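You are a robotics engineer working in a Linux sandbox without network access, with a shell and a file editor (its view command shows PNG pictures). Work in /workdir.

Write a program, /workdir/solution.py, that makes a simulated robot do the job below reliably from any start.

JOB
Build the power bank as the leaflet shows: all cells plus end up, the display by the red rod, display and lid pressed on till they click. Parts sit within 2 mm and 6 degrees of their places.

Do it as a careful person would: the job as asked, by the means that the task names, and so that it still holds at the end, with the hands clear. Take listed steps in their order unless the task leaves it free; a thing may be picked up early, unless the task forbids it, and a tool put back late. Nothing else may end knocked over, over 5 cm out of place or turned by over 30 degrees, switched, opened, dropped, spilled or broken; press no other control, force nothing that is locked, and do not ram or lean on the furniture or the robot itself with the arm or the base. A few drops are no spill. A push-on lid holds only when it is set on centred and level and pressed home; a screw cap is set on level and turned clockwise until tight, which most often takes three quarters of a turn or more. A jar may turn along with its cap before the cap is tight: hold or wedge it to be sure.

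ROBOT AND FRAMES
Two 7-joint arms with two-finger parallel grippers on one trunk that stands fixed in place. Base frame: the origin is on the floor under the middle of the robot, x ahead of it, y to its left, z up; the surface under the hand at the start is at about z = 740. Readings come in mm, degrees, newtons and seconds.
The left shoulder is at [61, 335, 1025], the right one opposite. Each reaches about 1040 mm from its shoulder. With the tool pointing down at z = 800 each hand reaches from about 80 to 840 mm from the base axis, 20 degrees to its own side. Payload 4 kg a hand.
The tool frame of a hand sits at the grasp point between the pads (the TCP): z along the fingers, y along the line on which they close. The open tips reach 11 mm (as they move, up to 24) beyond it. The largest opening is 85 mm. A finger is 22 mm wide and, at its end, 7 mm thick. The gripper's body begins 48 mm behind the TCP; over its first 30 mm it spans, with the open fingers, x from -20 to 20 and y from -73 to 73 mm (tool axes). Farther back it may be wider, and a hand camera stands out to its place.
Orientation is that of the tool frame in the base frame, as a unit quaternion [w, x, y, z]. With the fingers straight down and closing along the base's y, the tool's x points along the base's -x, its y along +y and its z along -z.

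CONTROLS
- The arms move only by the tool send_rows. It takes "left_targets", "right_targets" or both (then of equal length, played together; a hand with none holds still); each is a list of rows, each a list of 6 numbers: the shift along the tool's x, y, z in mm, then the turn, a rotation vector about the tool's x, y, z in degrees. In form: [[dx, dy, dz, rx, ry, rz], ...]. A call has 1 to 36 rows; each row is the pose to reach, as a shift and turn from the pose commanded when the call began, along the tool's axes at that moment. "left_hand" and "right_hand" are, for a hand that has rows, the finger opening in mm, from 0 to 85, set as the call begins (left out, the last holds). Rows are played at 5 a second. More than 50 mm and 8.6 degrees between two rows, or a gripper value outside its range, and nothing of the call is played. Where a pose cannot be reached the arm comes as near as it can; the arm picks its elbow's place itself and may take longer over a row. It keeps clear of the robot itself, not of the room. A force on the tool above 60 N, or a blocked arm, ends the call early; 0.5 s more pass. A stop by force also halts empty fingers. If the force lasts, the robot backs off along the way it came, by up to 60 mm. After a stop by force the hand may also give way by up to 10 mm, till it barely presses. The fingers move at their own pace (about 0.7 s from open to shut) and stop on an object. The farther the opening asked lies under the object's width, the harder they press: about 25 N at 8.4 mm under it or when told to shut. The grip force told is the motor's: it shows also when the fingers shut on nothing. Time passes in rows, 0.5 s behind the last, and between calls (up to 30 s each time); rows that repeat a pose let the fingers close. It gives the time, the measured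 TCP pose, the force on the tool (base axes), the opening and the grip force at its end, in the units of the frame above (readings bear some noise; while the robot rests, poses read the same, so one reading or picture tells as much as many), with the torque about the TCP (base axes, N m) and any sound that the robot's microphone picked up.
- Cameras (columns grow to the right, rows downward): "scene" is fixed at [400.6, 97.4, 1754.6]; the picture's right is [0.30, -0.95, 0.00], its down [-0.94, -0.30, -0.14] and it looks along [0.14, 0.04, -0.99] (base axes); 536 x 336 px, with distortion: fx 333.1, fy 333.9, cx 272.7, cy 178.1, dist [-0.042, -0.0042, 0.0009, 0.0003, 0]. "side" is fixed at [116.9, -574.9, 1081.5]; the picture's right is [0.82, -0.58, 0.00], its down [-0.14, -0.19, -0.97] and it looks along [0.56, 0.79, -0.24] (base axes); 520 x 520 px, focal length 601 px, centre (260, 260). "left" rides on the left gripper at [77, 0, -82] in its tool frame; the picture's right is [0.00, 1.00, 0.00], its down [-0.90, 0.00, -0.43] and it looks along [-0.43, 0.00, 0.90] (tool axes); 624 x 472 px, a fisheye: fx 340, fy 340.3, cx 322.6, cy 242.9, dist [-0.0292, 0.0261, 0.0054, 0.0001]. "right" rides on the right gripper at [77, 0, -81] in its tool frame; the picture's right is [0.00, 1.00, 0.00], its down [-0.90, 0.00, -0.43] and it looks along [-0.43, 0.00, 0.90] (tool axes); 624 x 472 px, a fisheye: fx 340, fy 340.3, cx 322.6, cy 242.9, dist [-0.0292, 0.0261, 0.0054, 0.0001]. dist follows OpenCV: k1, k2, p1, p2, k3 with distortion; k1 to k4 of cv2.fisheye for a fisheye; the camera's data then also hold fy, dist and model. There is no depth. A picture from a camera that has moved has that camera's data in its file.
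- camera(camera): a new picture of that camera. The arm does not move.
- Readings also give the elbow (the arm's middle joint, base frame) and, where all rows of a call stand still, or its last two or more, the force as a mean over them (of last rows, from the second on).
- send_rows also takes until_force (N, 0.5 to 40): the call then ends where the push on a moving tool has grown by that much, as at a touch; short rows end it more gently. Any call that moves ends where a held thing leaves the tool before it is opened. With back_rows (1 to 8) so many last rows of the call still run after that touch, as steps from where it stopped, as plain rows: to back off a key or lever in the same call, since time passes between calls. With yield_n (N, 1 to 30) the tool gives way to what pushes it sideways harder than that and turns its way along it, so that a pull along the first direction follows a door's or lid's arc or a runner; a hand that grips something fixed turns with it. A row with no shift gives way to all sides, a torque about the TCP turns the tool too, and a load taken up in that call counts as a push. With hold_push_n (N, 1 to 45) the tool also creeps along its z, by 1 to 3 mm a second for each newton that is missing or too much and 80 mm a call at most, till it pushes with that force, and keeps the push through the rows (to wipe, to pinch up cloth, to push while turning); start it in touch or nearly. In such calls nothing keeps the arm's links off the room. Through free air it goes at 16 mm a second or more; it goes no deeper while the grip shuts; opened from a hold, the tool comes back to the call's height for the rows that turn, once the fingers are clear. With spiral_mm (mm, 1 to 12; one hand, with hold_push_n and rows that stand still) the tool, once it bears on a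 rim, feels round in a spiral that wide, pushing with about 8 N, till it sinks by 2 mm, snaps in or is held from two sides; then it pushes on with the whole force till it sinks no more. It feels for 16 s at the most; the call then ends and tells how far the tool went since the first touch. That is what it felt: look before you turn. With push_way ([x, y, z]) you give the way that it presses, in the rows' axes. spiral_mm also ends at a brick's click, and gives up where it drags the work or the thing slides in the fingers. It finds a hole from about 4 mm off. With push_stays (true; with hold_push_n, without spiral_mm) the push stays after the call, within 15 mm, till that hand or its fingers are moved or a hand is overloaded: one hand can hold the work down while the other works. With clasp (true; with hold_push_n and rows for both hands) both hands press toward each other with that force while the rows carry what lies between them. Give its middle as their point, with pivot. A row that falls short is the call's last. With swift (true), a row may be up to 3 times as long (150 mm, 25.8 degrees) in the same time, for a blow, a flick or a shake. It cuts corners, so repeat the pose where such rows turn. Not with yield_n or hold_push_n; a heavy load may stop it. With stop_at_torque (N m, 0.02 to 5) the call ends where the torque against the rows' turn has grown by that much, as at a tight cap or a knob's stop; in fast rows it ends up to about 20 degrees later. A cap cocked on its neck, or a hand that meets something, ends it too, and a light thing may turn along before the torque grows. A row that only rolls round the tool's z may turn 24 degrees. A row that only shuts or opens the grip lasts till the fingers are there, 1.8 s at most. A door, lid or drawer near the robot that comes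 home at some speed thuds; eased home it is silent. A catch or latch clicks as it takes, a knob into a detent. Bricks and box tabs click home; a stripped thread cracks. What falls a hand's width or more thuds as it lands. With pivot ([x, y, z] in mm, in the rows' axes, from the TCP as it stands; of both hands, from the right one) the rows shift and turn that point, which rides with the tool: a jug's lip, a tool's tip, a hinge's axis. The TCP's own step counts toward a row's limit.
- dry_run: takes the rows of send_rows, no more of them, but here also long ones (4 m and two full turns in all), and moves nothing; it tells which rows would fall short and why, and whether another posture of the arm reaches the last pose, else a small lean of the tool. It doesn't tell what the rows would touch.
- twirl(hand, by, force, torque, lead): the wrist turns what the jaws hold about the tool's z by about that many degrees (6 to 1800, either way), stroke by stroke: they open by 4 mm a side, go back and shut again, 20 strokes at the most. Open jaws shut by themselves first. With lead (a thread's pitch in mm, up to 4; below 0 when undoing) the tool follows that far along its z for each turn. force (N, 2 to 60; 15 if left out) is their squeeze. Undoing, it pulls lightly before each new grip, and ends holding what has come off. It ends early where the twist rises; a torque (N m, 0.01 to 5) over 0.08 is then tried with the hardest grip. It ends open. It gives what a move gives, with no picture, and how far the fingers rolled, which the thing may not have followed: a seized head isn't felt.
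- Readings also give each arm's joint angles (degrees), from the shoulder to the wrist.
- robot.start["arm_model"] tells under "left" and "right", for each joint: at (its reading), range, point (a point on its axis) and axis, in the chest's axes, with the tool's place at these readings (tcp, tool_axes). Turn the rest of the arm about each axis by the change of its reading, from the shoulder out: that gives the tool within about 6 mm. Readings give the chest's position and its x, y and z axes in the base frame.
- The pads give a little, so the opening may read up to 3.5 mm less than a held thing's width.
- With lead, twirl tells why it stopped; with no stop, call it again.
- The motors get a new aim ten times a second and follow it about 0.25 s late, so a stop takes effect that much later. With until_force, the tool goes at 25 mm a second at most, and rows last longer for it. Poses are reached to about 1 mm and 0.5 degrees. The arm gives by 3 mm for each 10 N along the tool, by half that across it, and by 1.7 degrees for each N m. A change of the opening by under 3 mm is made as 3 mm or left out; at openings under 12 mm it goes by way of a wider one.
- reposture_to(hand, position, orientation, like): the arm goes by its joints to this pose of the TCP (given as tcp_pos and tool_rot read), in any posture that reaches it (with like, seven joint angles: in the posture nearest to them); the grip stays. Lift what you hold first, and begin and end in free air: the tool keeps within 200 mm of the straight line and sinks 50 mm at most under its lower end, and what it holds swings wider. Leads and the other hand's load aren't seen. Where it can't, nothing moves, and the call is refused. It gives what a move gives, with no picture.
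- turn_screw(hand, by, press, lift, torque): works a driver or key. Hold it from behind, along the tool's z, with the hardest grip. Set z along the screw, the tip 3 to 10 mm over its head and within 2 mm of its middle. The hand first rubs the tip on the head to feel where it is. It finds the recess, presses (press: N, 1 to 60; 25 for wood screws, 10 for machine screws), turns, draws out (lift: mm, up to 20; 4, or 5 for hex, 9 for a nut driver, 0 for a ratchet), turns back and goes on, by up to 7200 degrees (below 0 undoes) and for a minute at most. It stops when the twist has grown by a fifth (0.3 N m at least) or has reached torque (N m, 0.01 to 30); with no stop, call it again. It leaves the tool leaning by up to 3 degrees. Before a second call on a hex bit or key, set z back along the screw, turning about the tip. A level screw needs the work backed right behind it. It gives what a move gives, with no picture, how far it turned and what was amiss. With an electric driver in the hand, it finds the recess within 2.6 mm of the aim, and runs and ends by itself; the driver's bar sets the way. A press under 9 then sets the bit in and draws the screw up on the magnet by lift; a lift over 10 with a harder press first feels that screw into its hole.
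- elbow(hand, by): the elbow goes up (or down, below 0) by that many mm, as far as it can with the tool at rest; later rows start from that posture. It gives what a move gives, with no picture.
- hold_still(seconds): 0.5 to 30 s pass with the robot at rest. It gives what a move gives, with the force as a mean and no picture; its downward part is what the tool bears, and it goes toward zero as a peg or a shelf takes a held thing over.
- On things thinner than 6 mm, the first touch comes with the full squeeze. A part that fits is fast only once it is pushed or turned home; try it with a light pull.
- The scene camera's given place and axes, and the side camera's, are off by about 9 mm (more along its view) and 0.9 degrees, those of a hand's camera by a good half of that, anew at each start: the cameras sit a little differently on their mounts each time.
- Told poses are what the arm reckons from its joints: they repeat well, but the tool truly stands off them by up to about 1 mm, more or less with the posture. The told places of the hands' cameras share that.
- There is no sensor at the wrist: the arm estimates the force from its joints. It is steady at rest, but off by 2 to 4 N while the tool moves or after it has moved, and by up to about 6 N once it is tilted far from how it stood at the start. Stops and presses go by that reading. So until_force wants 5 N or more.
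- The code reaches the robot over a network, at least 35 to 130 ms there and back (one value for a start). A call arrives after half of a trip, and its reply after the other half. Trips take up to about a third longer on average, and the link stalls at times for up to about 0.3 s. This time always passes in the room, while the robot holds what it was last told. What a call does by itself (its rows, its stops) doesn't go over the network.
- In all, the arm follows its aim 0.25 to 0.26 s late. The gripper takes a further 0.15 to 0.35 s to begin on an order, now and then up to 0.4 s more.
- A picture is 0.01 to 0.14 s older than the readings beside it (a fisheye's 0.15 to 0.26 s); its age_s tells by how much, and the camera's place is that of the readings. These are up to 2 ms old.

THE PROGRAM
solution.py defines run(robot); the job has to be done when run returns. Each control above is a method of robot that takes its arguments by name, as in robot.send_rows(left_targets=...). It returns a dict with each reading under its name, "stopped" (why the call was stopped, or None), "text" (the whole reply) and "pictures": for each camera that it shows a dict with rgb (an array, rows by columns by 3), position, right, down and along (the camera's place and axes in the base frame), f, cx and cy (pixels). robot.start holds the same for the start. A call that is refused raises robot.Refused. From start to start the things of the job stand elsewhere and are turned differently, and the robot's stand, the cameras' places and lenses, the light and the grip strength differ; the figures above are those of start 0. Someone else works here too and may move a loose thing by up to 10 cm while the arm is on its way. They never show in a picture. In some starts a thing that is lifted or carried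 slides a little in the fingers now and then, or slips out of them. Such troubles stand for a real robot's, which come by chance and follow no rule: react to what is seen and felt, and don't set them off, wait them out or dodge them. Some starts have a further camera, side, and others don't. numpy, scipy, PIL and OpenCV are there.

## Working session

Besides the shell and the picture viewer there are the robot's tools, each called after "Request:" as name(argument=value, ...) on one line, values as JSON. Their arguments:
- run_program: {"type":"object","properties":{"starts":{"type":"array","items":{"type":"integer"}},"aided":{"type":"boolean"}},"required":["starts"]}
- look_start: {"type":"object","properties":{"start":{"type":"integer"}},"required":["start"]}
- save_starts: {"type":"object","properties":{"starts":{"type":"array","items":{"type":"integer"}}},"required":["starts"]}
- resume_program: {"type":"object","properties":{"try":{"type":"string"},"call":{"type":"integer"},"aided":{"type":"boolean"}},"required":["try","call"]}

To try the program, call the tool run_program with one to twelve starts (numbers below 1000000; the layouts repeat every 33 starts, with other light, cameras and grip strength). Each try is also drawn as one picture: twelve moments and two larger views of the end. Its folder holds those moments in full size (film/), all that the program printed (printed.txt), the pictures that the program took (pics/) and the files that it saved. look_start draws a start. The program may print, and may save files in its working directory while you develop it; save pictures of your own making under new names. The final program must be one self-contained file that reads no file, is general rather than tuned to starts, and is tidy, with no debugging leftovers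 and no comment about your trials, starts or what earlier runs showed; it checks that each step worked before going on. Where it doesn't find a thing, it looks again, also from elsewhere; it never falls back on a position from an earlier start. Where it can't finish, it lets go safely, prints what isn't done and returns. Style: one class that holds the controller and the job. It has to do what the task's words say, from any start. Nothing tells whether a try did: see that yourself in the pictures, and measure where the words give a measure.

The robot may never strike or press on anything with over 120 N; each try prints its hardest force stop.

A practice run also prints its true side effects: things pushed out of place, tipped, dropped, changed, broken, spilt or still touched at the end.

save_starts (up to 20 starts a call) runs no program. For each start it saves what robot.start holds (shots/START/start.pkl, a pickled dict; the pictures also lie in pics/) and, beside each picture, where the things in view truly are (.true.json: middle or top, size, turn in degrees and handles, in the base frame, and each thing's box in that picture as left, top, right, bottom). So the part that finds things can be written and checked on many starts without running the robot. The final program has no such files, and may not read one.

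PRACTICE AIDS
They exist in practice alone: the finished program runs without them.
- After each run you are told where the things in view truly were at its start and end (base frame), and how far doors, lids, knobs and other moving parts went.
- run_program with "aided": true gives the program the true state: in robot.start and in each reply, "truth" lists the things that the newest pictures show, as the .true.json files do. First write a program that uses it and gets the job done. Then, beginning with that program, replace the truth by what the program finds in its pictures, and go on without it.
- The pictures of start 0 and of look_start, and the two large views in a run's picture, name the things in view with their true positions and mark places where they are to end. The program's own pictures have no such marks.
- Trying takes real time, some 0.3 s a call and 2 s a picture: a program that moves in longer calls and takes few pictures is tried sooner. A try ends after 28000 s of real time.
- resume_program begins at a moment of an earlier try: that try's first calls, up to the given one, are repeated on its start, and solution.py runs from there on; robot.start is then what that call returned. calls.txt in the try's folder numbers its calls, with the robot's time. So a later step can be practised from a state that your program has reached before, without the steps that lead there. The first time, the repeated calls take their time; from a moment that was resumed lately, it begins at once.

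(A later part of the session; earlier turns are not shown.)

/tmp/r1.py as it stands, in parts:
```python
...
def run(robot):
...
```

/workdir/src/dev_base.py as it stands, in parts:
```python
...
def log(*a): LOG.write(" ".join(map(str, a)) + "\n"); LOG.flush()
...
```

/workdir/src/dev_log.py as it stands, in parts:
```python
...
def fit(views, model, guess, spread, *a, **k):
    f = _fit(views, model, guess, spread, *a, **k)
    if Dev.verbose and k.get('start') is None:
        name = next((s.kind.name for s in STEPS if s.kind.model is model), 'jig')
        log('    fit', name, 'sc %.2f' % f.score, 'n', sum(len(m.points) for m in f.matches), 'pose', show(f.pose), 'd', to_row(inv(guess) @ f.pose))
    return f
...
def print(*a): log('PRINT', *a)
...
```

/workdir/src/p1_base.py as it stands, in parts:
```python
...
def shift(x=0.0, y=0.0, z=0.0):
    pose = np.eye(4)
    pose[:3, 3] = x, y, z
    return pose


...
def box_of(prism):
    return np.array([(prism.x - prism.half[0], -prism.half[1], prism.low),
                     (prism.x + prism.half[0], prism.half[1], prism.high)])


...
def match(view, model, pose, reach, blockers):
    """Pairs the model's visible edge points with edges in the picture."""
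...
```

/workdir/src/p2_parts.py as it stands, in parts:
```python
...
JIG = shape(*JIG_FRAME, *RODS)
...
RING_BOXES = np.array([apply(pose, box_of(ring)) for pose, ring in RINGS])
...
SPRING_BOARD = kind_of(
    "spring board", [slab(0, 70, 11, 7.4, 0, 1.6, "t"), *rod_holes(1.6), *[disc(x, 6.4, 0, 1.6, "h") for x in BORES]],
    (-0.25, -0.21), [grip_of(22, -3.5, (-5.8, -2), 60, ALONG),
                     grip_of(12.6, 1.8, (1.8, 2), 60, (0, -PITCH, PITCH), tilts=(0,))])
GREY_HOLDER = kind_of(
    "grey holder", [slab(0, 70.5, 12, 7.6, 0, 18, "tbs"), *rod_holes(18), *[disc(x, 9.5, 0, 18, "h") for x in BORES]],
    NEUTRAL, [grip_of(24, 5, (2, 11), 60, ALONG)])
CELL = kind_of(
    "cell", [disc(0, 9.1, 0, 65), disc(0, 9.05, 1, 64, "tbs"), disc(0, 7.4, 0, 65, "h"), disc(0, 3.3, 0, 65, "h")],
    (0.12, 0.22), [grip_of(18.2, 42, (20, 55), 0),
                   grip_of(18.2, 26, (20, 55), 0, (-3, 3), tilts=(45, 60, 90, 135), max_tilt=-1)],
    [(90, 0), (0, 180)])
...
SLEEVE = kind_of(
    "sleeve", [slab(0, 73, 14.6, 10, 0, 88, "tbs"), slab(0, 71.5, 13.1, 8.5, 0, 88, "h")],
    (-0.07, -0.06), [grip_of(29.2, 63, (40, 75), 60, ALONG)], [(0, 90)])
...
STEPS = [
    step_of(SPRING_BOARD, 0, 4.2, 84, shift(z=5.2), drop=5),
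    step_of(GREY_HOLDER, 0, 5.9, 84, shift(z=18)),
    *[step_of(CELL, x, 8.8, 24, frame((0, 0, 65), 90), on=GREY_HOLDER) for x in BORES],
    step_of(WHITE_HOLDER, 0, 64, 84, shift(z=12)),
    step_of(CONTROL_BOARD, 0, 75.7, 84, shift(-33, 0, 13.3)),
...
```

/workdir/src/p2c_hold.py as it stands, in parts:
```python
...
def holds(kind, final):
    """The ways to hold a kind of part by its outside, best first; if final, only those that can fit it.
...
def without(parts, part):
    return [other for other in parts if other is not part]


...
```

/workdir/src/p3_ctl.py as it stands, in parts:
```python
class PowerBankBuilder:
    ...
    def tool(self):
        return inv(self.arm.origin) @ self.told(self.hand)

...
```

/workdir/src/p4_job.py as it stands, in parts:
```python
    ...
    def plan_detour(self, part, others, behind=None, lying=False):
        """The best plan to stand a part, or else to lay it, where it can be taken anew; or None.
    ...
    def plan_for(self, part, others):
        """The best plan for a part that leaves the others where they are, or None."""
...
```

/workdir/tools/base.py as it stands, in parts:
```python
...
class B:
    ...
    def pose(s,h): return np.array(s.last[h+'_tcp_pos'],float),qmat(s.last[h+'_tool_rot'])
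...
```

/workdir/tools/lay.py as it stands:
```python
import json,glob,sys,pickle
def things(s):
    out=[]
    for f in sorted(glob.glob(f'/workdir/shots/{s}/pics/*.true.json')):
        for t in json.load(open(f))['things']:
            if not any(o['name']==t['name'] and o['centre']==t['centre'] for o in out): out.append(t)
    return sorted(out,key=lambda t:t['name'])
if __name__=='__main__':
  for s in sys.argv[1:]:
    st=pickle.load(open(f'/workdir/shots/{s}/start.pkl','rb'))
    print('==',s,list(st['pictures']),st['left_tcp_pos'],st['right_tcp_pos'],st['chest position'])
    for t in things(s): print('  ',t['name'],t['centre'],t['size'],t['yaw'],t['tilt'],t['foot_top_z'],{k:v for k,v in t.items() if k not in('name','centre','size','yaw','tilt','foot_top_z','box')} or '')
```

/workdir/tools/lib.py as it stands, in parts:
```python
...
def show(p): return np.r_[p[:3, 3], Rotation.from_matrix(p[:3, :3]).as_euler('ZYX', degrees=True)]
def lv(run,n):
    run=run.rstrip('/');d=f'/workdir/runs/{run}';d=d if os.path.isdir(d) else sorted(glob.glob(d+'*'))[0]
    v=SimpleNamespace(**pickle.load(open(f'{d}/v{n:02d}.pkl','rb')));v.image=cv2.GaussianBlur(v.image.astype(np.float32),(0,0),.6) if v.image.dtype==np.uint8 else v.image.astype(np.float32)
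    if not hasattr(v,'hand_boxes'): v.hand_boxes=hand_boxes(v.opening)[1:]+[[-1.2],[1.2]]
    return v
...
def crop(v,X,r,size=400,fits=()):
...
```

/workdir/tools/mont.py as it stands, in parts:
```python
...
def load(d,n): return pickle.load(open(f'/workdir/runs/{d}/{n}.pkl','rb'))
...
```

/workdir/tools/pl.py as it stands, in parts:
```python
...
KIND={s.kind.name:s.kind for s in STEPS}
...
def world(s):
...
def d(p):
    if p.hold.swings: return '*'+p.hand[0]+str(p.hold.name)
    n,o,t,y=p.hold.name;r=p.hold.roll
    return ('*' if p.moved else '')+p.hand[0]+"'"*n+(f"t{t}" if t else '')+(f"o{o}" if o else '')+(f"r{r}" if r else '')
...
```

```bash
cd /workdir/tools; export OMP_NUM_THREADS=1 OPENBLAS_NUM_THREADS=1; cat > /tmp/prof.py <<'E'
import sys;sys.path.insert(0,'/workdir/tools')
from pl import *
import cProfile,pstats
B=world(4);step=STEPS[2];B.built=STEPS[:2];B.loose=[p for p in B.loose if p.kind not in(SPRING_BOARD,GREY_HOLDER)]
p=[p for p in B.loose if p.kind is CELL and not p.rest.upright][0]
print([(k.name,len(holds(k,True)),len(holds(k,False))) for k in KIND.values()])
cProfile.run('q=B.plan_for(p,without(B.loose,p));print(d(q));q=B.plan_detour(p,without(B.loose,p),lying=True);print(d(q))','/tmp/p.out')
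pstats.Stats('/tmp/p.out').sort_stats('cumtime').print_stats(16)
E
python3 /tmp/prof.py | cut -c1-150
```

```text
[('spring board', 112, 912), ('grey holder', 100, 1260), ('cell', 240, 7728), ('white holder', 100, 900), ('control board', 60, 716), ('display', 36, 
*rt-60
*rt-60
Sat Dec 26 05:27:10 2026    /tmp/p.out

         5639892 function calls (5623365 primitive calls) in 13.583 seconds

   Ordered by: cumulative time
   List reduced from 136 to 16 due to restriction <16>

   ncalls  tottime  percall  cumtime  percall filename:lineno(function)
        1    0.000    0.000   13.583   13.583 {built-in method builtins.exec}
        1    0.010    0.010   13.582   13.582 <string>:1(<module>)
      5/2    0.006    0.001   13.514    6.757 <string>:1048(plan_detour)
    51/15    0.032    0.001   10.291    0.686 <string>:1060(onward_cost)
       54    1.015    0.019    6.597    0.122 <string>:650(holds)
    24897    0.164    0.000    6.178    0.000 <string>:999(taking)
   203620    3.743    0.000    5.272    0.000 <string>:19(frame)
       49    0.043    0.001    5.120    0.104 <string>:1023(plan_direct)
    13838    1.657    0.000    4.910    0.000 <string>:404(clearance)
     7285    0.028    0.000    4.791    0.001 {built-in method builtins.min}
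    10521    0.030    0.000    3.028    0.000 <string>:1005(<genexpr>)
41578/25090    0.062    0.000    2.991    0.000 {built-in method builtins.sorted}
        1    0.011    0.011    2.936    2.936 <string>:1077(plan_for)
    22262    0.029    0.000    2.934    0.000 <string>:1056(<genexpr>)
     8667    0.020    0.000    1.575    0.000 <string>:1006(<genexpr>)
```

```bash
cd /workdir; for r in 030_start8 030_start32; do echo == $r; awk '/PLAN 12/{f=1} /PLAN 13/{f=0} f' runs/$r/log.txt | awk '/direct/{f=1} f' | grep -v "fit sleeve sc 0\.[0-4]" | cut -c1-200 | tail -48; done
```

```text
== 030_start8
  mv l call 496 t 852 [  -0.52    0.63  162.15 -179.73] e [ -0.46  -0.29 -76.28] 6 STOP  F [-0.2, 0.2, 2.0] o 28.8  load [-0.34  1.03 74.62  0.15  0.12  0.29]
  view 108 t 853
      T sleeve [ -0.52   0.83 119.45] 0.0 180
    fit sleeve sc 0.74 n 511 pose [-0.27  0.76 74.13  0.07 -0.    0.02] d [ 0.23 -0.25 -0.48 -0.18 -0.23 -0.02]
    fit sleeve sc 0.74 n 511 pose [-0.27  0.76 74.06  0.07 -0.    0.02] d [ 0.21 -0.24  1.94 -0.18 -0.22 -0.03]
    fit sleeve sc 0.54 n 531 pose [-0.32  0.65 69.67  0.11  0.26 -0.39] d [ 0.18 -0.35  0.05 -0.59  0.04  0.01]
    fit sleeve sc 0.54 n 531 pose [-0.32  0.67 69.5   0.12  0.27 -0.38] d [ 0.16 -0.32  2.39 -0.58  0.04  0.02]
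  HAND sleeve [ 0.23 -0.25 -0.48 -0.18 -0.23 -0.02] 
  mv l call 499 t 855 [  -0.52    0.63  162.15 -179.73] e [ -0.05  -0.01 -78.29] 8 STOP  F [-0.7, -0.4, 1.4] o 28.8  load [-0.11  0.79 74.13  0.13 -0.11  0.1 ]
  view 109 t 856
    fit sleeve sc 0.72 n 511 pose [-0.28  0.66 74.13  0.09  0.01  0.02] d [-0.01  0.    0.    0.    0.02  0.  ]
    fit sleeve sc 0.72 n 511 pose [-0.29  0.66 74.06  0.09  0.01  0.02] d [-0.02 -0.    2.43 -0.    0.02  0.  ]
    fit sleeve sc 0.53 n 531 pose [-0.31  0.58 69.62  0.11  0.25 -0.37] d [-0.04 -0.08  0.48 -0.39  0.25  0.02]
  HAND sleeve [-0.01  0.    0.    0.    0.02  0.  ] 
  mv l call 502 t 859 [  -0.82    1.43  198.55 -179.73] e [ 0.3   0.8  -0.39] 15   F [-0.8, 0.4, -2.5] o 28.8  load [ -0.18   1.09 110.54   0.13  -0.25  -0.22]
  LOWER sleeve (np.float64(1.0), 0, 0) False
  view 110 t 862
      T sleeve [ -0.41 -57.17 153.45] 0.0 180
    fit sleeve sc 0.70 n 507 pose [ -0.74 -56.88 108.34  -0.39  -0.02  -0.26] d [ 0.1   0.16  0.11  0.11 -0.13  0.01]
    fit sleeve sc 0.70 n 508 pose [ -0.73 -56.88 108.26  -0.39  -0.04  -0.25] d [ 0.11  0.15  2.53  0.12 -0.16  0.01]
    fit sleeve sc 0.52 n 531 pose [ -0.73 -56.87 103.81  -0.39   0.37  -0.57] d [ 0.11  0.17  0.58 -0.2   0.26  0.01]
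    fit sleeve sc 0.52 n 531 pose [ -0.72 -56.88 103.65  -0.36   0.3   -0.57] d [ 0.12  0.14  2.92 -0.2   0.18  0.04]
  HAND sleeve [ 0.1   0.16  0.11  0.11 -0.13  0.01] 
    fit jig sc 0.84 n 103 pose [ 0.1   0.03 -0.08 -0.05  0.02  0.  ] d [ 0.1   0.03 -0.08  0.    0.02 -0.05]
    fit control board sc 0.73 n 274 pose [-0.22  0.47 75.72  0.04  0.01  0.04] d [-0.34  0.44  0.09  0.04 -0.01  0.1 ]
  mv l call 507 t 864 [  -0.42    0.83  180.65 -179.73] e [0.04 0.29 0.28] 9   F [-0.5, 0.5, 0.5] o 28.8  load [-0.04  0.53 92.74  0.14 -0.15 -0.19]
  mv l call 508 t 872 [   0.38    0.83   93.05 -179.89] e [-0.77  0.29 -6.62] 6 STOP  F [0.1, 0.7, 2.7] o 28.8  load [ 0.51  0.53  5.14 -0.02  0.02 -0.19]
  view 111 t 873
      T sleeve [ 0.48  0.83 44.45] 0.0 180
    fit sleeve sc 0.52 n 482 pose [ 0.39  0.59  6.3   0.2   0.07 -0.28] d [-0.12 -0.    1.17 -0.19  0.05  0.15]
    fit sleeve sc 0.69 n 552 pose [ 0.44  0.54 -1.08  0.04  0.04 -0.11] d [-0.07 -0.05 -3.72 -0.02  0.02 -0.02]
    fit sleeve sc 0.70 n 553 pose [ 0.43  0.53 -1.27  0.04  0.05 -0.11] d [-0.08 -0.06 -1.41 -0.02  0.03 -0.02]
    fit sleeve sc 0.70 n 553 pose [ 0.41  0.53 -1.45  0.04  0.06 -0.1 ] d [-0.1  -0.07  0.91 -0.02  0.05 -0.02]
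    fit sleeve sc 0.70 n 553 pose [ 0.41  0.53 -1.55  0.04  0.06 -0.1 ] d [-0.1  -0.07  3.31 -0.02  0.05 -0.02]
    fit sleeve sc 0.54 n 531 pose [ 0.07  0.32 -6.74  0.13  0.58 -0.58] d [-0.44 -0.28  0.62 -0.5   0.57  0.08]
    fit sleeve sc 0.50 n 553 pose [  0.31   0.54 -15.17   0.08   0.17  -0.05] d [-0.2  -0.06 -0.3   0.03  0.16  0.03]
    fit sleeve sc 0.56 n 531 pose [  0.31   0.41 -19.98   0.16   0.06  -0.48] d [-0.2  -0.19 -0.12 -0.4   0.04  0.1 ]
  HAND sleeve [-0.07 -0.05 -6.22 -0.02  0.02 -0.02] 
  LOWER sleeve (np.float64(-1.0), 0, 0) True
  mv l call 511 t 875 [  -0.52    0.63   93.15 -179.89] e [ 0.9 -0.2 -0.1]    F [0.4, 0.1, 2.0] o 39.2  load None
  mv l call 513 t 877 [  -0.82    0.23  143.35 -179.73] e [ 0.85 -0.65 -0.1 ]    F [1.8, 0.6, -2.2] o 39.2  load None
  mv l call 514 t 879 [  -0.72    0.33  143.25 -179.73] e [ 0.46 -0.33  0.03]    F [1.8, 0.2, -2.2] o 85.1  load None
  view 112 t 880
    fit jig sc 0.77 n 297 pose [ 0.09  0.29 -0.39  0.14 -0.    0.  ] d [ 0.09  0.29 -0.39  0.   -0.    0.14]
    fit sleeve sc 0.70 n 565 pose [-0.11  0.4  -1.51  0.02 -0.09 -0.05] d [-0.2   0.11 -1.12 -0.05 -0.09 -0.12]
    fit sleeve sc 0.69 n 565 pose [-0.14  0.43 -0.66  0.05 -0.07 -0.04] d [-0.22  0.14 -3.27 -0.04 -0.07 -0.08]
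    fit sleeve sc 0.51 n 563 pose [-0.12  0.16  5.58  0.1   0.4   0.18] d [-0.21 -0.13 -0.04  0.17  0.4  -0.04]
  SEATED sleeve True
== 030_start32
  HAND sleeve [-0.03 -0.01  0.09 -0.   -0.    0.01] 
  mv l call 548 t 952 [ -0.14   0.77 196.66 179.71] e [0.4  0.2  0.36] 15   F [0.1, 0.0, -3.1] o 28.9  load [ -0.39   0.7  109.78  -0.44   0.09  -0.06]
  LOWER sleeve (np.float64(1.0), 0, 0) False
  view 116 t 955
      T sleeve [  0.69 -56.73 153.76] 0.0 0
    fit sleeve sc 0.66 n 500 pose [  0.53 -57.31 107.9    0.11  -0.02   0.04] d [ 0.04  0.18 -0.18  0.16 -0.14  0.01]
    fit sleeve sc 0.66 n 500 pose [  0.53 -57.3  107.83   0.11  -0.02   0.05] d [ 0.04  0.18  2.25  0.17 -0.15  0.01]
  HAND sleeve [ 0.04  0.18 -0.18  0.16 -0.14  0.01] 
    fit jig sc 0.83 n 109 pose [ 0.12 -0.15 -0.01  0.06 -0.   -0.  ] d [ 0.12 -0.15 -0.01 -0.   -0.    0.06]
    fit control board sc 0.68 n 264 pose [ 0.49 -0.19 75.61  0.37 -0.01 -0.06] d [ 0.38 -0.04 -0.08 -0.06 -0.01  0.31]
  mv l call 553 t 958 [   0.36   -0.13  179.56 -179.32] e [0.44 0.1  0.41] 9   F [0.0, 1.4, -1.9] o 28.9  load [ 0.03 -0.14 92.5   0.55  0.03  0.02]
  mv l call 554 t 960 [   0.66    0.17  161.46 -179.32] e [  0.2    0.48 -75.99] 6 STOP  F [0.0, 1.5, 0.3] o 28.9  load [ 0.33  0.16 74.4   0.55  0.03  0.02]
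  view 117 t 961
      T sleeve [  0.66   0.27 119.76] 1.0 0
    fit sleeve sc 0.62 n 500 pose [ 0.38  0.14 74.15  0.5   0.06 -0.02] d [ 0.04  0.02 -0.15 -0.02  0.1  -0.03]
    fit sleeve sc 0.62 n 500 pose [ 0.38  0.14 74.04  0.5   0.06 -0.02] d [ 0.04  0.02  2.24 -0.02  0.1  -0.03]
  HAND sleeve [ 0.04  0.02 -0.15 -0.02  0.1  -0.03] 
  mv l call 557 t 963 [   0.16    0.27  160.36 -179.48] e [  0.38   0.66 -77.24] 8 STOP  F [0.7, 1.2, -1.1] o 28.9  load [ 0.24  0.16 73.15  0.35 -0.12 -0.08]
  view 118 t 964
    fit sleeve sc 0.65 n 500 pose [ 0.48  0.18 73.55  0.41 -0.33 -0.15] d [ 0.13 -0.07 -0.   -0.06 -0.14 -0.01]
    fit sleeve sc 0.65 n 500 pose [ 0.48  0.19 73.46  0.41 -0.33 -0.14] d [ 0.15 -0.06  2.41 -0.06 -0.14 -0.  ]
  HAND sleeve [ 0.13 -0.07 -0.   -0.06 -0.14 -0.01] 
  mv l call 560 t 967 [   0.16    0.17  198.66 -179.48] e [-0.   -0.1  -1.09] 15   F [0.4, 0.9, -1.4] o 28.9  load [  0.62   0.24 111.45   0.34  -0.42   0.02]
  LOWER sleeve (np.float64(-1.0), 0, 0) False
  view 119 t 969
    fit sleeve sc 0.68 n 500 pose [  0.2  -57.46 109.02  -0.07   0.25   0.04] d [ 0.04  0.03  0.17  0.04 -0.11  0.  ]
    fit sleeve sc 0.67 n 500 pose [  0.2  -57.45 108.93  -0.07   0.25   0.05] d [ 0.02  0.04  2.58  0.05 -0.1   0.01]
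  HAND sleeve [ 0.04  0.03  0.17  0.04 -0.11  0.  ] 
    fit jig sc 0.80 n 106 pose [-0.04 -0.05  0.01  0.    0.    0.  ] d [-0.04 -0.05  0.01  0.    0.    0.  ]
    fit control board sc 0.68 n 266 pose [ 0.47 -0.09 75.57  0.37 -0.   -0.05] d [ 0.51 -0.04 -0.14 -0.05 -0.    0.37]
  mv l call 565 t 972 [   1.56   -0.52  180.06 -179.48] e [ 0.42 -0.37 -0.15] 9   F [1.8, 1.1, -0.9] o 28.9  load [ 0.94 -0.31 93.02  0.35  0.2   0.14]
  mv l call 566 t 975 [   2.16   -0.42  159.36 -179.48] e [  0.08  -0.15 -73.95] 6 STOP  F [0.7, 1.1, -0.8] o 28.9  load [ 1.05 -0.21 72.33  0.35  0.53  0.14]
  view 120 t 976
    fit sleeve sc 0.60 n 510 pose [ 0.81 -0.39 73.24  0.48  1.04 -0.03] d [-1.32  0.01  0.02  0.01  1.23  0.05]
    fit sleeve sc 0.61 n 510 pose [ 0.82 -0.39 73.1   0.49  1.05 -0.04] d [-1.31  0.    2.39  0.01  1.23  0.05]
  HAND sleeve [-1.32  0.01  0.02  0.01  1.23  0.05] 
  mv l call 569 t 983 [   1.06    0.28   86.26 -179.65] e [ 0.31  0.44 -3.36] 8   F [-0.7, 5.1, 5.0] o 28.9  load [ 2.2   0.14 -0.77  0.23 -0.6  -0.09]
  LOWER sleeve (np.float64(-1.0), 1.2, 0) True
  mv l call 570 t 986 [   1.16    0.28   86.36 -179.65] e [ 0.21  0.43 -3.46]    F [0.6, 1.7, 0.4] o 39.3  load None
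  mv l call 571 t 987 [   1.96    0.08  109.26 -179.65] e [-0.55  0.22 -1.35]    F [0.3, 1.4, -1.7] o 39.3  load None
  mv l call 572 t 988 [   1.86   -0.22  134.56 -179.65] e [-0.16 -0.19 -0.09]    F [-0.5, 1.9, -0.4] o 39.3  load None
  mv l call 573 t 989 [   1.76   -0.32  134.36 -179.16] e [-0.   -0.22  0.14]    F [-0.5, 1.6, -1.1] o 85.3  load None
  view 121 t 990
      T sleeve [ 0.66  0.27 44.76] 0.0 0
    fit jig sc 0.57 n 301 pose [-0.03  0.09 -0.02  0.11 -0.    0.  ] d [-0.03  0.09 -0.02  0.   -0.    0.11]
    fit sleeve sc 0.58 n 511 pose [ 0.77  0.11 -1.35  0.27  0.17 -0.04] d [ 0.8   0.02 -1.33 -0.04  0.17  0.16]
    fit sleeve sc 0.57 n 516 pose [ 0.64  0.11 -0.28  0.18  0.19 -0.06] d [ 0.67  0.02 -3.26 -0.06  0.19  0.07]
  SEATED sleeve True
```

```bash
cd /workdir/tools; export OMP_NUM_THREADS=1 OPENBLAS_NUM_THREADS=1; cat > /tmp/s1.py <<'E'
import sys;sys.path.insert(0,'/workdir/tools')
from lib import *
import re
ims=[]
for f in sorted(glob.glob('/workdir/runs/0[23]*/log.txt')):
    L=open(f).read().split('\n');r=f.split('/')[-2];n=None;cur=None
    for i,l in enumerate(L):
        m=re.match(r'  view (\d+)',l)
        if m: n=int(m[1])
        if l.startswith('    fit control board') and 'HAND sleeve' in ''.join(L[i-3:i]): cur=n;zs=[]
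        if cur is not None and 'STOP' in l: zs.append(l.split('load')[1][:24])
        if 'LOWER sleeve' in l and cur is not None:
            v=lv(r,cur);built=STEPS[:12]
            bl=lambda but:[(shift(),RING_BOXES)]+[(p,box_of(k.body)+[[-.3],[.3]]) for p,k in [(s.pose,s.kind) for s in built if s is not but]+[(v.tool@v.load[1],SLEEVE)]]
            jig=fit([v],JIG,shift(),(1,1,.5,.1,.1,.4),(4,3,2,2),bl(None));o=[]
            for s in (STEPS[9],STEPS[8],STEPS[1]):
                g=fit([v],s.kind.model,jig.pose@s.pose,(.7,.7,.5,.3,.3,.4),(4,3,2,2),bl(s));o.append(g)
            print(r,cur,'jig',show(jig.pose)[[0,1,3]],*[f'| {show(g.pose)[[0,1,3]]} {g.score:.2f} {sum(len(m.points) for m in g.matches)}' for g in o],l[14:],zs[:1])
            if len(ims)<3 and r[:3]=='030': ims.append(crop(v,(0,-10,70),200,620,[jig,*o]))
            cur=None
cv2.imwrite('/workdir/view/a.png',np.hstack(ims)[...,::-1])
E
python3 /tmp/s1.py
```

```text
020_start12 88 jig [ 0.27 -0.05  0.02] | [0.28 0.52 0.02] 0.72 227 | [0.26 0.48 0.  ] 0.63 219 | [ 0.19 -0.09  0.02] 0.68 30  (-1, (0, 0)) True []
022_start13 86 jig [-1.12 -0.17  0.14] | [-0.84  0.48  0.28] 0.82 229 | [-0.38 -0.43  0.25] 0.77 146 | [-0.71 -0.68  0.29] 0.85 188  (-1, (0, 0)) True []
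027_start1 105 jig [ 0.29 -0.26  0.02] | [ 1.24 -0.53  0.22] 0.70 239 | [ 0.72 -0.1   0.2 ] 0.39 210 | [ 0.32 -0.08  0.23] 0.77 161  (-1, 0, 0) False [' [ 1.15 -0.24 89.14 -0.1']
027_start1 108 jig [ 0.19 -0.12  0.  ] | [ 0.27 -0.77 -0.1 ] 0.37 259 | [0.1  0.4  0.03] 0.26 180 | [ 0.55  0.19 -0.01] 0.25 74  (1, 0, 0) False [' [ 0.99 -1.22 79.04  0.1']
027_start1 111 jig [-0.1  -0.42  0.02] | [-0.26  0.67  0.1 ] 0.32 274 | [-0.13  0.29  0.08] 0.58 264 | [-0.21  0.13 -0.09] 0.48 234  (-1, 1.2, 0) False [' [ 1.35  0.71 79.24 -0.0']
027_start1 114 jig [ 0.11 -0.49  0.02] | [0.14 0.63 0.08] 0.32 277 | [0.01 0.3  0.1 ] 0.57 266 | [-0.01  0.06 -0.1 ] 0.46 239  (-1, -1.2, 0) False [' [-1.18  0.91 79.28  0.3']
027_start1 117 jig [-0.14  0.07 -0.04] | [-0.15 -0.63 -0.09] 0.37 256 | [-0.11  0.45  0.07] 0.25 193 | [ 0.44  0.57 -0.1 ] 0.29 90  (1, 0, 1.2) False [' [ 0.47  0.15 78.8  -0.0']
027_start1 120 jig [-0.   -0.13  0.01] | [-0.09 -0.82 -0.08] 0.37 255 | [0.03 0.25 0.12] 0.24 220 | [ 0.54  0.24 -0.03] 0.30 69  (1, 0, -1.2) False [' [ 0.78 -1.15 79.14  0.1']
027_start1 127 jig [-0.09 -0.32  0.07] | [0.08 0.7  0.13] 0.34 253 | [-0.19  0.21  0.12] 0.54 263 | [-0.37  0.22 -0.04] 0.50 233  (-1, 0, 0) False [' [-0.18  1.41 79.4   0.2']
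027_start1 130 jig [-0.16  0.17 -0.03] | [-0.21 -0.59 -0.12] 0.43 251 | [-0.07  0.27 -0.01] 0.17 182 | [ 0.22  0.32 -0.06] 0.24 44  (1, 0, 0) False [' [-0.32 -0.67 78.9  -0.1']
027_start1 133 jig [-0.01 -0.24  0.22] | [0.07 0.68 0.2 ] 0.33 256 | [-0.04  0.29  0.11] 0.54 277 | [-0.28  0.32  0.06] 0.56 231  (-1, 1.2, 0) False [' [ 1.55  0.78 79.23  0.1']
027_start1 136 jig [ 0.12 -0.23  0.19] | [0.19 0.7  0.16] 0.32 255 | [0.06 0.29 0.08] 0.54 274 | [-0.04  0.31  0.02] 0.54 232  (-1, -1.2, 0) False [' [-0.78  0.94 79.26  0.0']
027_start1 139 jig [0.15 0.04 0.03] | [ 0.21 -0.75 -0.07] 0.42 239 | [ 0.11  0.4  -0.03] 0.18 181 | [0.26 0.08 0.03] 0.27 39  (1, 0, 1.2) False [' [ 0.11  0.03 78.67  0.1']
027_start1 142 jig [ 0.08 -0.01  0.02] | [ 0.03 -0.69 -0.13] 0.43 240 | [0.04 0.07 0.03] 0.15 235 | [ 0.26  0.18 -0.04] 0.24 41  (1, 0, -1.2) False [' [-0.45 -1.   79.15 -0.2']
027_start1 150 jig [ 0.17 -0.42  0.02] | [0.15 0.57 0.13] 0.33 252 | [0.12 0.22 0.1 ] 0.55 259 | [0.02 0.34 0.03] 0.61 232  (-1, 0, 0) False [' [ 0.48  1.55 79.4   0.2']
027_start1 153 jig [ 0.12 -0.03  0.01] | [ 0.06 -0.68 -0.09] 0.41 239 | [ 0.14 -0.08  0.04] 0.17 233 | [ 0.31 -0.08  0.03] 0.32 44  (1, 0, 0) False [' [ 0.22  0.2  78.3  -0.1']
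027_start1 156 jig [ 0.08 -0.27  0.16] | [0.15 0.69 0.13] 0.33 254 | [0.   0.39 0.11] 0.53 267 | [-0.13  0.45 -0.  ] 0.59 231  (-1, 1.2, 0) False [' [ 1.61  1.47 79.04  0.2']
027_start1 159 jig [ 0.32 -0.12  0.15] | [0.42 0.79 0.16] 0.33 253 | [0.31 0.45 0.11] 0.57 252 | [0.31 0.54 0.06] 0.61 221  (-1, -1.2, 0) False [' [-1.26  0.85 79.01  0.1']
027_start1 162 jig [ 0.12  0.02 -0.02] | [ 0.15 -0.64 -0.11] 0.40 239 | [ 0.12  0.09 -0.  ] 0.13 231 | [ 0.18  0.11 -0.05] 0.31 45  (1, 0, 1.2) False [' [ 0.3   0.41 78.65 -0.1']
027_start1 165 jig [ 0.24 -0.3   0.02] | [ 0.35 -1.01 -0.1 ] 0.41 241 | [ 0.24 -0.26 -0.01] 0.15 233 | [ 0.3  -0.21 -0.01] 0.31 44  (1, 0, -1.2) False [' [-0.42 -1.84 79.19  0.2']
027_start1 172 jig [-0.03 -0.34  0.07] | [0.21 0.61 0.06] 0.32 253 | [0.02 0.28 0.04] 0.56 265 | [-0.16  0.34 -0.01] 0.61 232  (-1, 0, 0) False [' [ 0.36  1.82 78.9   0.1']
027_start1 175 jig [-0.21 -0.18  0.02] | [-0.3 -0.8 -0.1] 0.40 249 | [-0.2  -0.1   0.01] 0.15 245 | [ 0.24 -0.15  0.01] 0.35 43  (1, 0, 0) False [' [-0.03 -0.3  78.29 -0.1']
027_start1 178 jig [ 0.29 -0.28  0.04] | [0.39 0.76 0.1 ] 0.33 256 | [0.16 0.45 0.08] 0.54 265 | [ 0.05  0.55 -0.01] 0.60 228  (-1, 1.2, 0) False [' [ 1.57  0.68 79.16 -0.1']
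027_start1 181 jig [ 0.02 -0.2  -0.06] | [0.14 0.86 0.04] 0.33 254 | [-0.01  0.46  0.03] 0.55 267 | [-0.08  0.59 -0.05] 0.57 229  (-1, -1.2, 0) False [' [-1.43  0.97 79.18 -0.1']
027_start1 184 jig [-0.03 -0.    0.02] | [ 0.06 -0.69 -0.07] 0.41 244 | [-0.04  0.07  0.03] 0.16 238 | [ 0.1   0.14 -0.03] 0.33 41  (1, 0, 1.2) False [' [ 0.31  2.17 78.32  0.1']
027_start1 187 jig [ 0.05 -0.02 -0.01] | [-0.03 -0.72 -0.09] 0.43 239 | [ 0.07 -0.03 -0.04] 0.14 242 | [ 0.21  0.05 -0.02] 0.32 38  (1, 0, -1.2) False [' [-0.29 -1.72 78.87 -0.3']
027_start29 91 jig [ 0.28 -0.28  0.01] | [ 0.   -0.25  0.04] 0.81 216 | [0.25 0.56 0.04] 0.82 192 | [ 0.38 -0.6  -0.04] 0.83 171  (-1, 0, 0) True [' [-0.55 -0.23 73.77 -0.1']
030_start32 113 jig [-0.09 -0.05  0.  ] | [ 0.23  0.35 -0.23] 0.85 247 | [-0.68 -0.72 -0.06] 0.73 260 | [-0.33 -0.16  0.03] 0.55 53  (np.float64(1.0), 0, 0) False [' [ 0.05  0.36 22.47 -0.4']
030_start32 116 jig [ 0.12 -0.15  0.06] | [ 0.49 -0.18  0.38] 0.69 264 | [-0.52 -0.53 -0.18] 0.56 202 | [-0.24 -0.52  0.04] 0.73 189  (np.float64(-1.0), 0, 0) False [' [ 0.33  0.16 74.4   0.5']
030_start32 119 jig [-0.04 -0.05 -0.  ] | [ 0.46 -0.08  0.39] 0.68 266 | [-0.45 -0.45 -0.03] 0.54 204 | [-0.31 -0.38  0.01] 0.75 191  (np.float64(-1.0), 1.2, 0) True [' [ 1.05 -0.21 72.33  0.3']
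030_start8 107 jig [0.19 0.3  0.02] | [-0.04  0.67 -0.07] 0.82 161 | [ 0.17  0.37 -0.  ] 0.34 20 | [-0.13  0.35  0.  ] 0.73 38  (np.float64(1.0), 0, 0) False [' [-0.34  1.03 74.62  0.1']
030_start8 110 jig [ 0.1   0.03 -0.05] | [-0.25  0.46  0.03] 0.74 281 | [ 0.19 -0.07 -0.01] 0.72 276 | [-0.39 -0.14 -0.04] 0.81 254  (np.float64(-1.0), 0, 0) True [' [ 0.51  0.53  5.14 -0.0']
```

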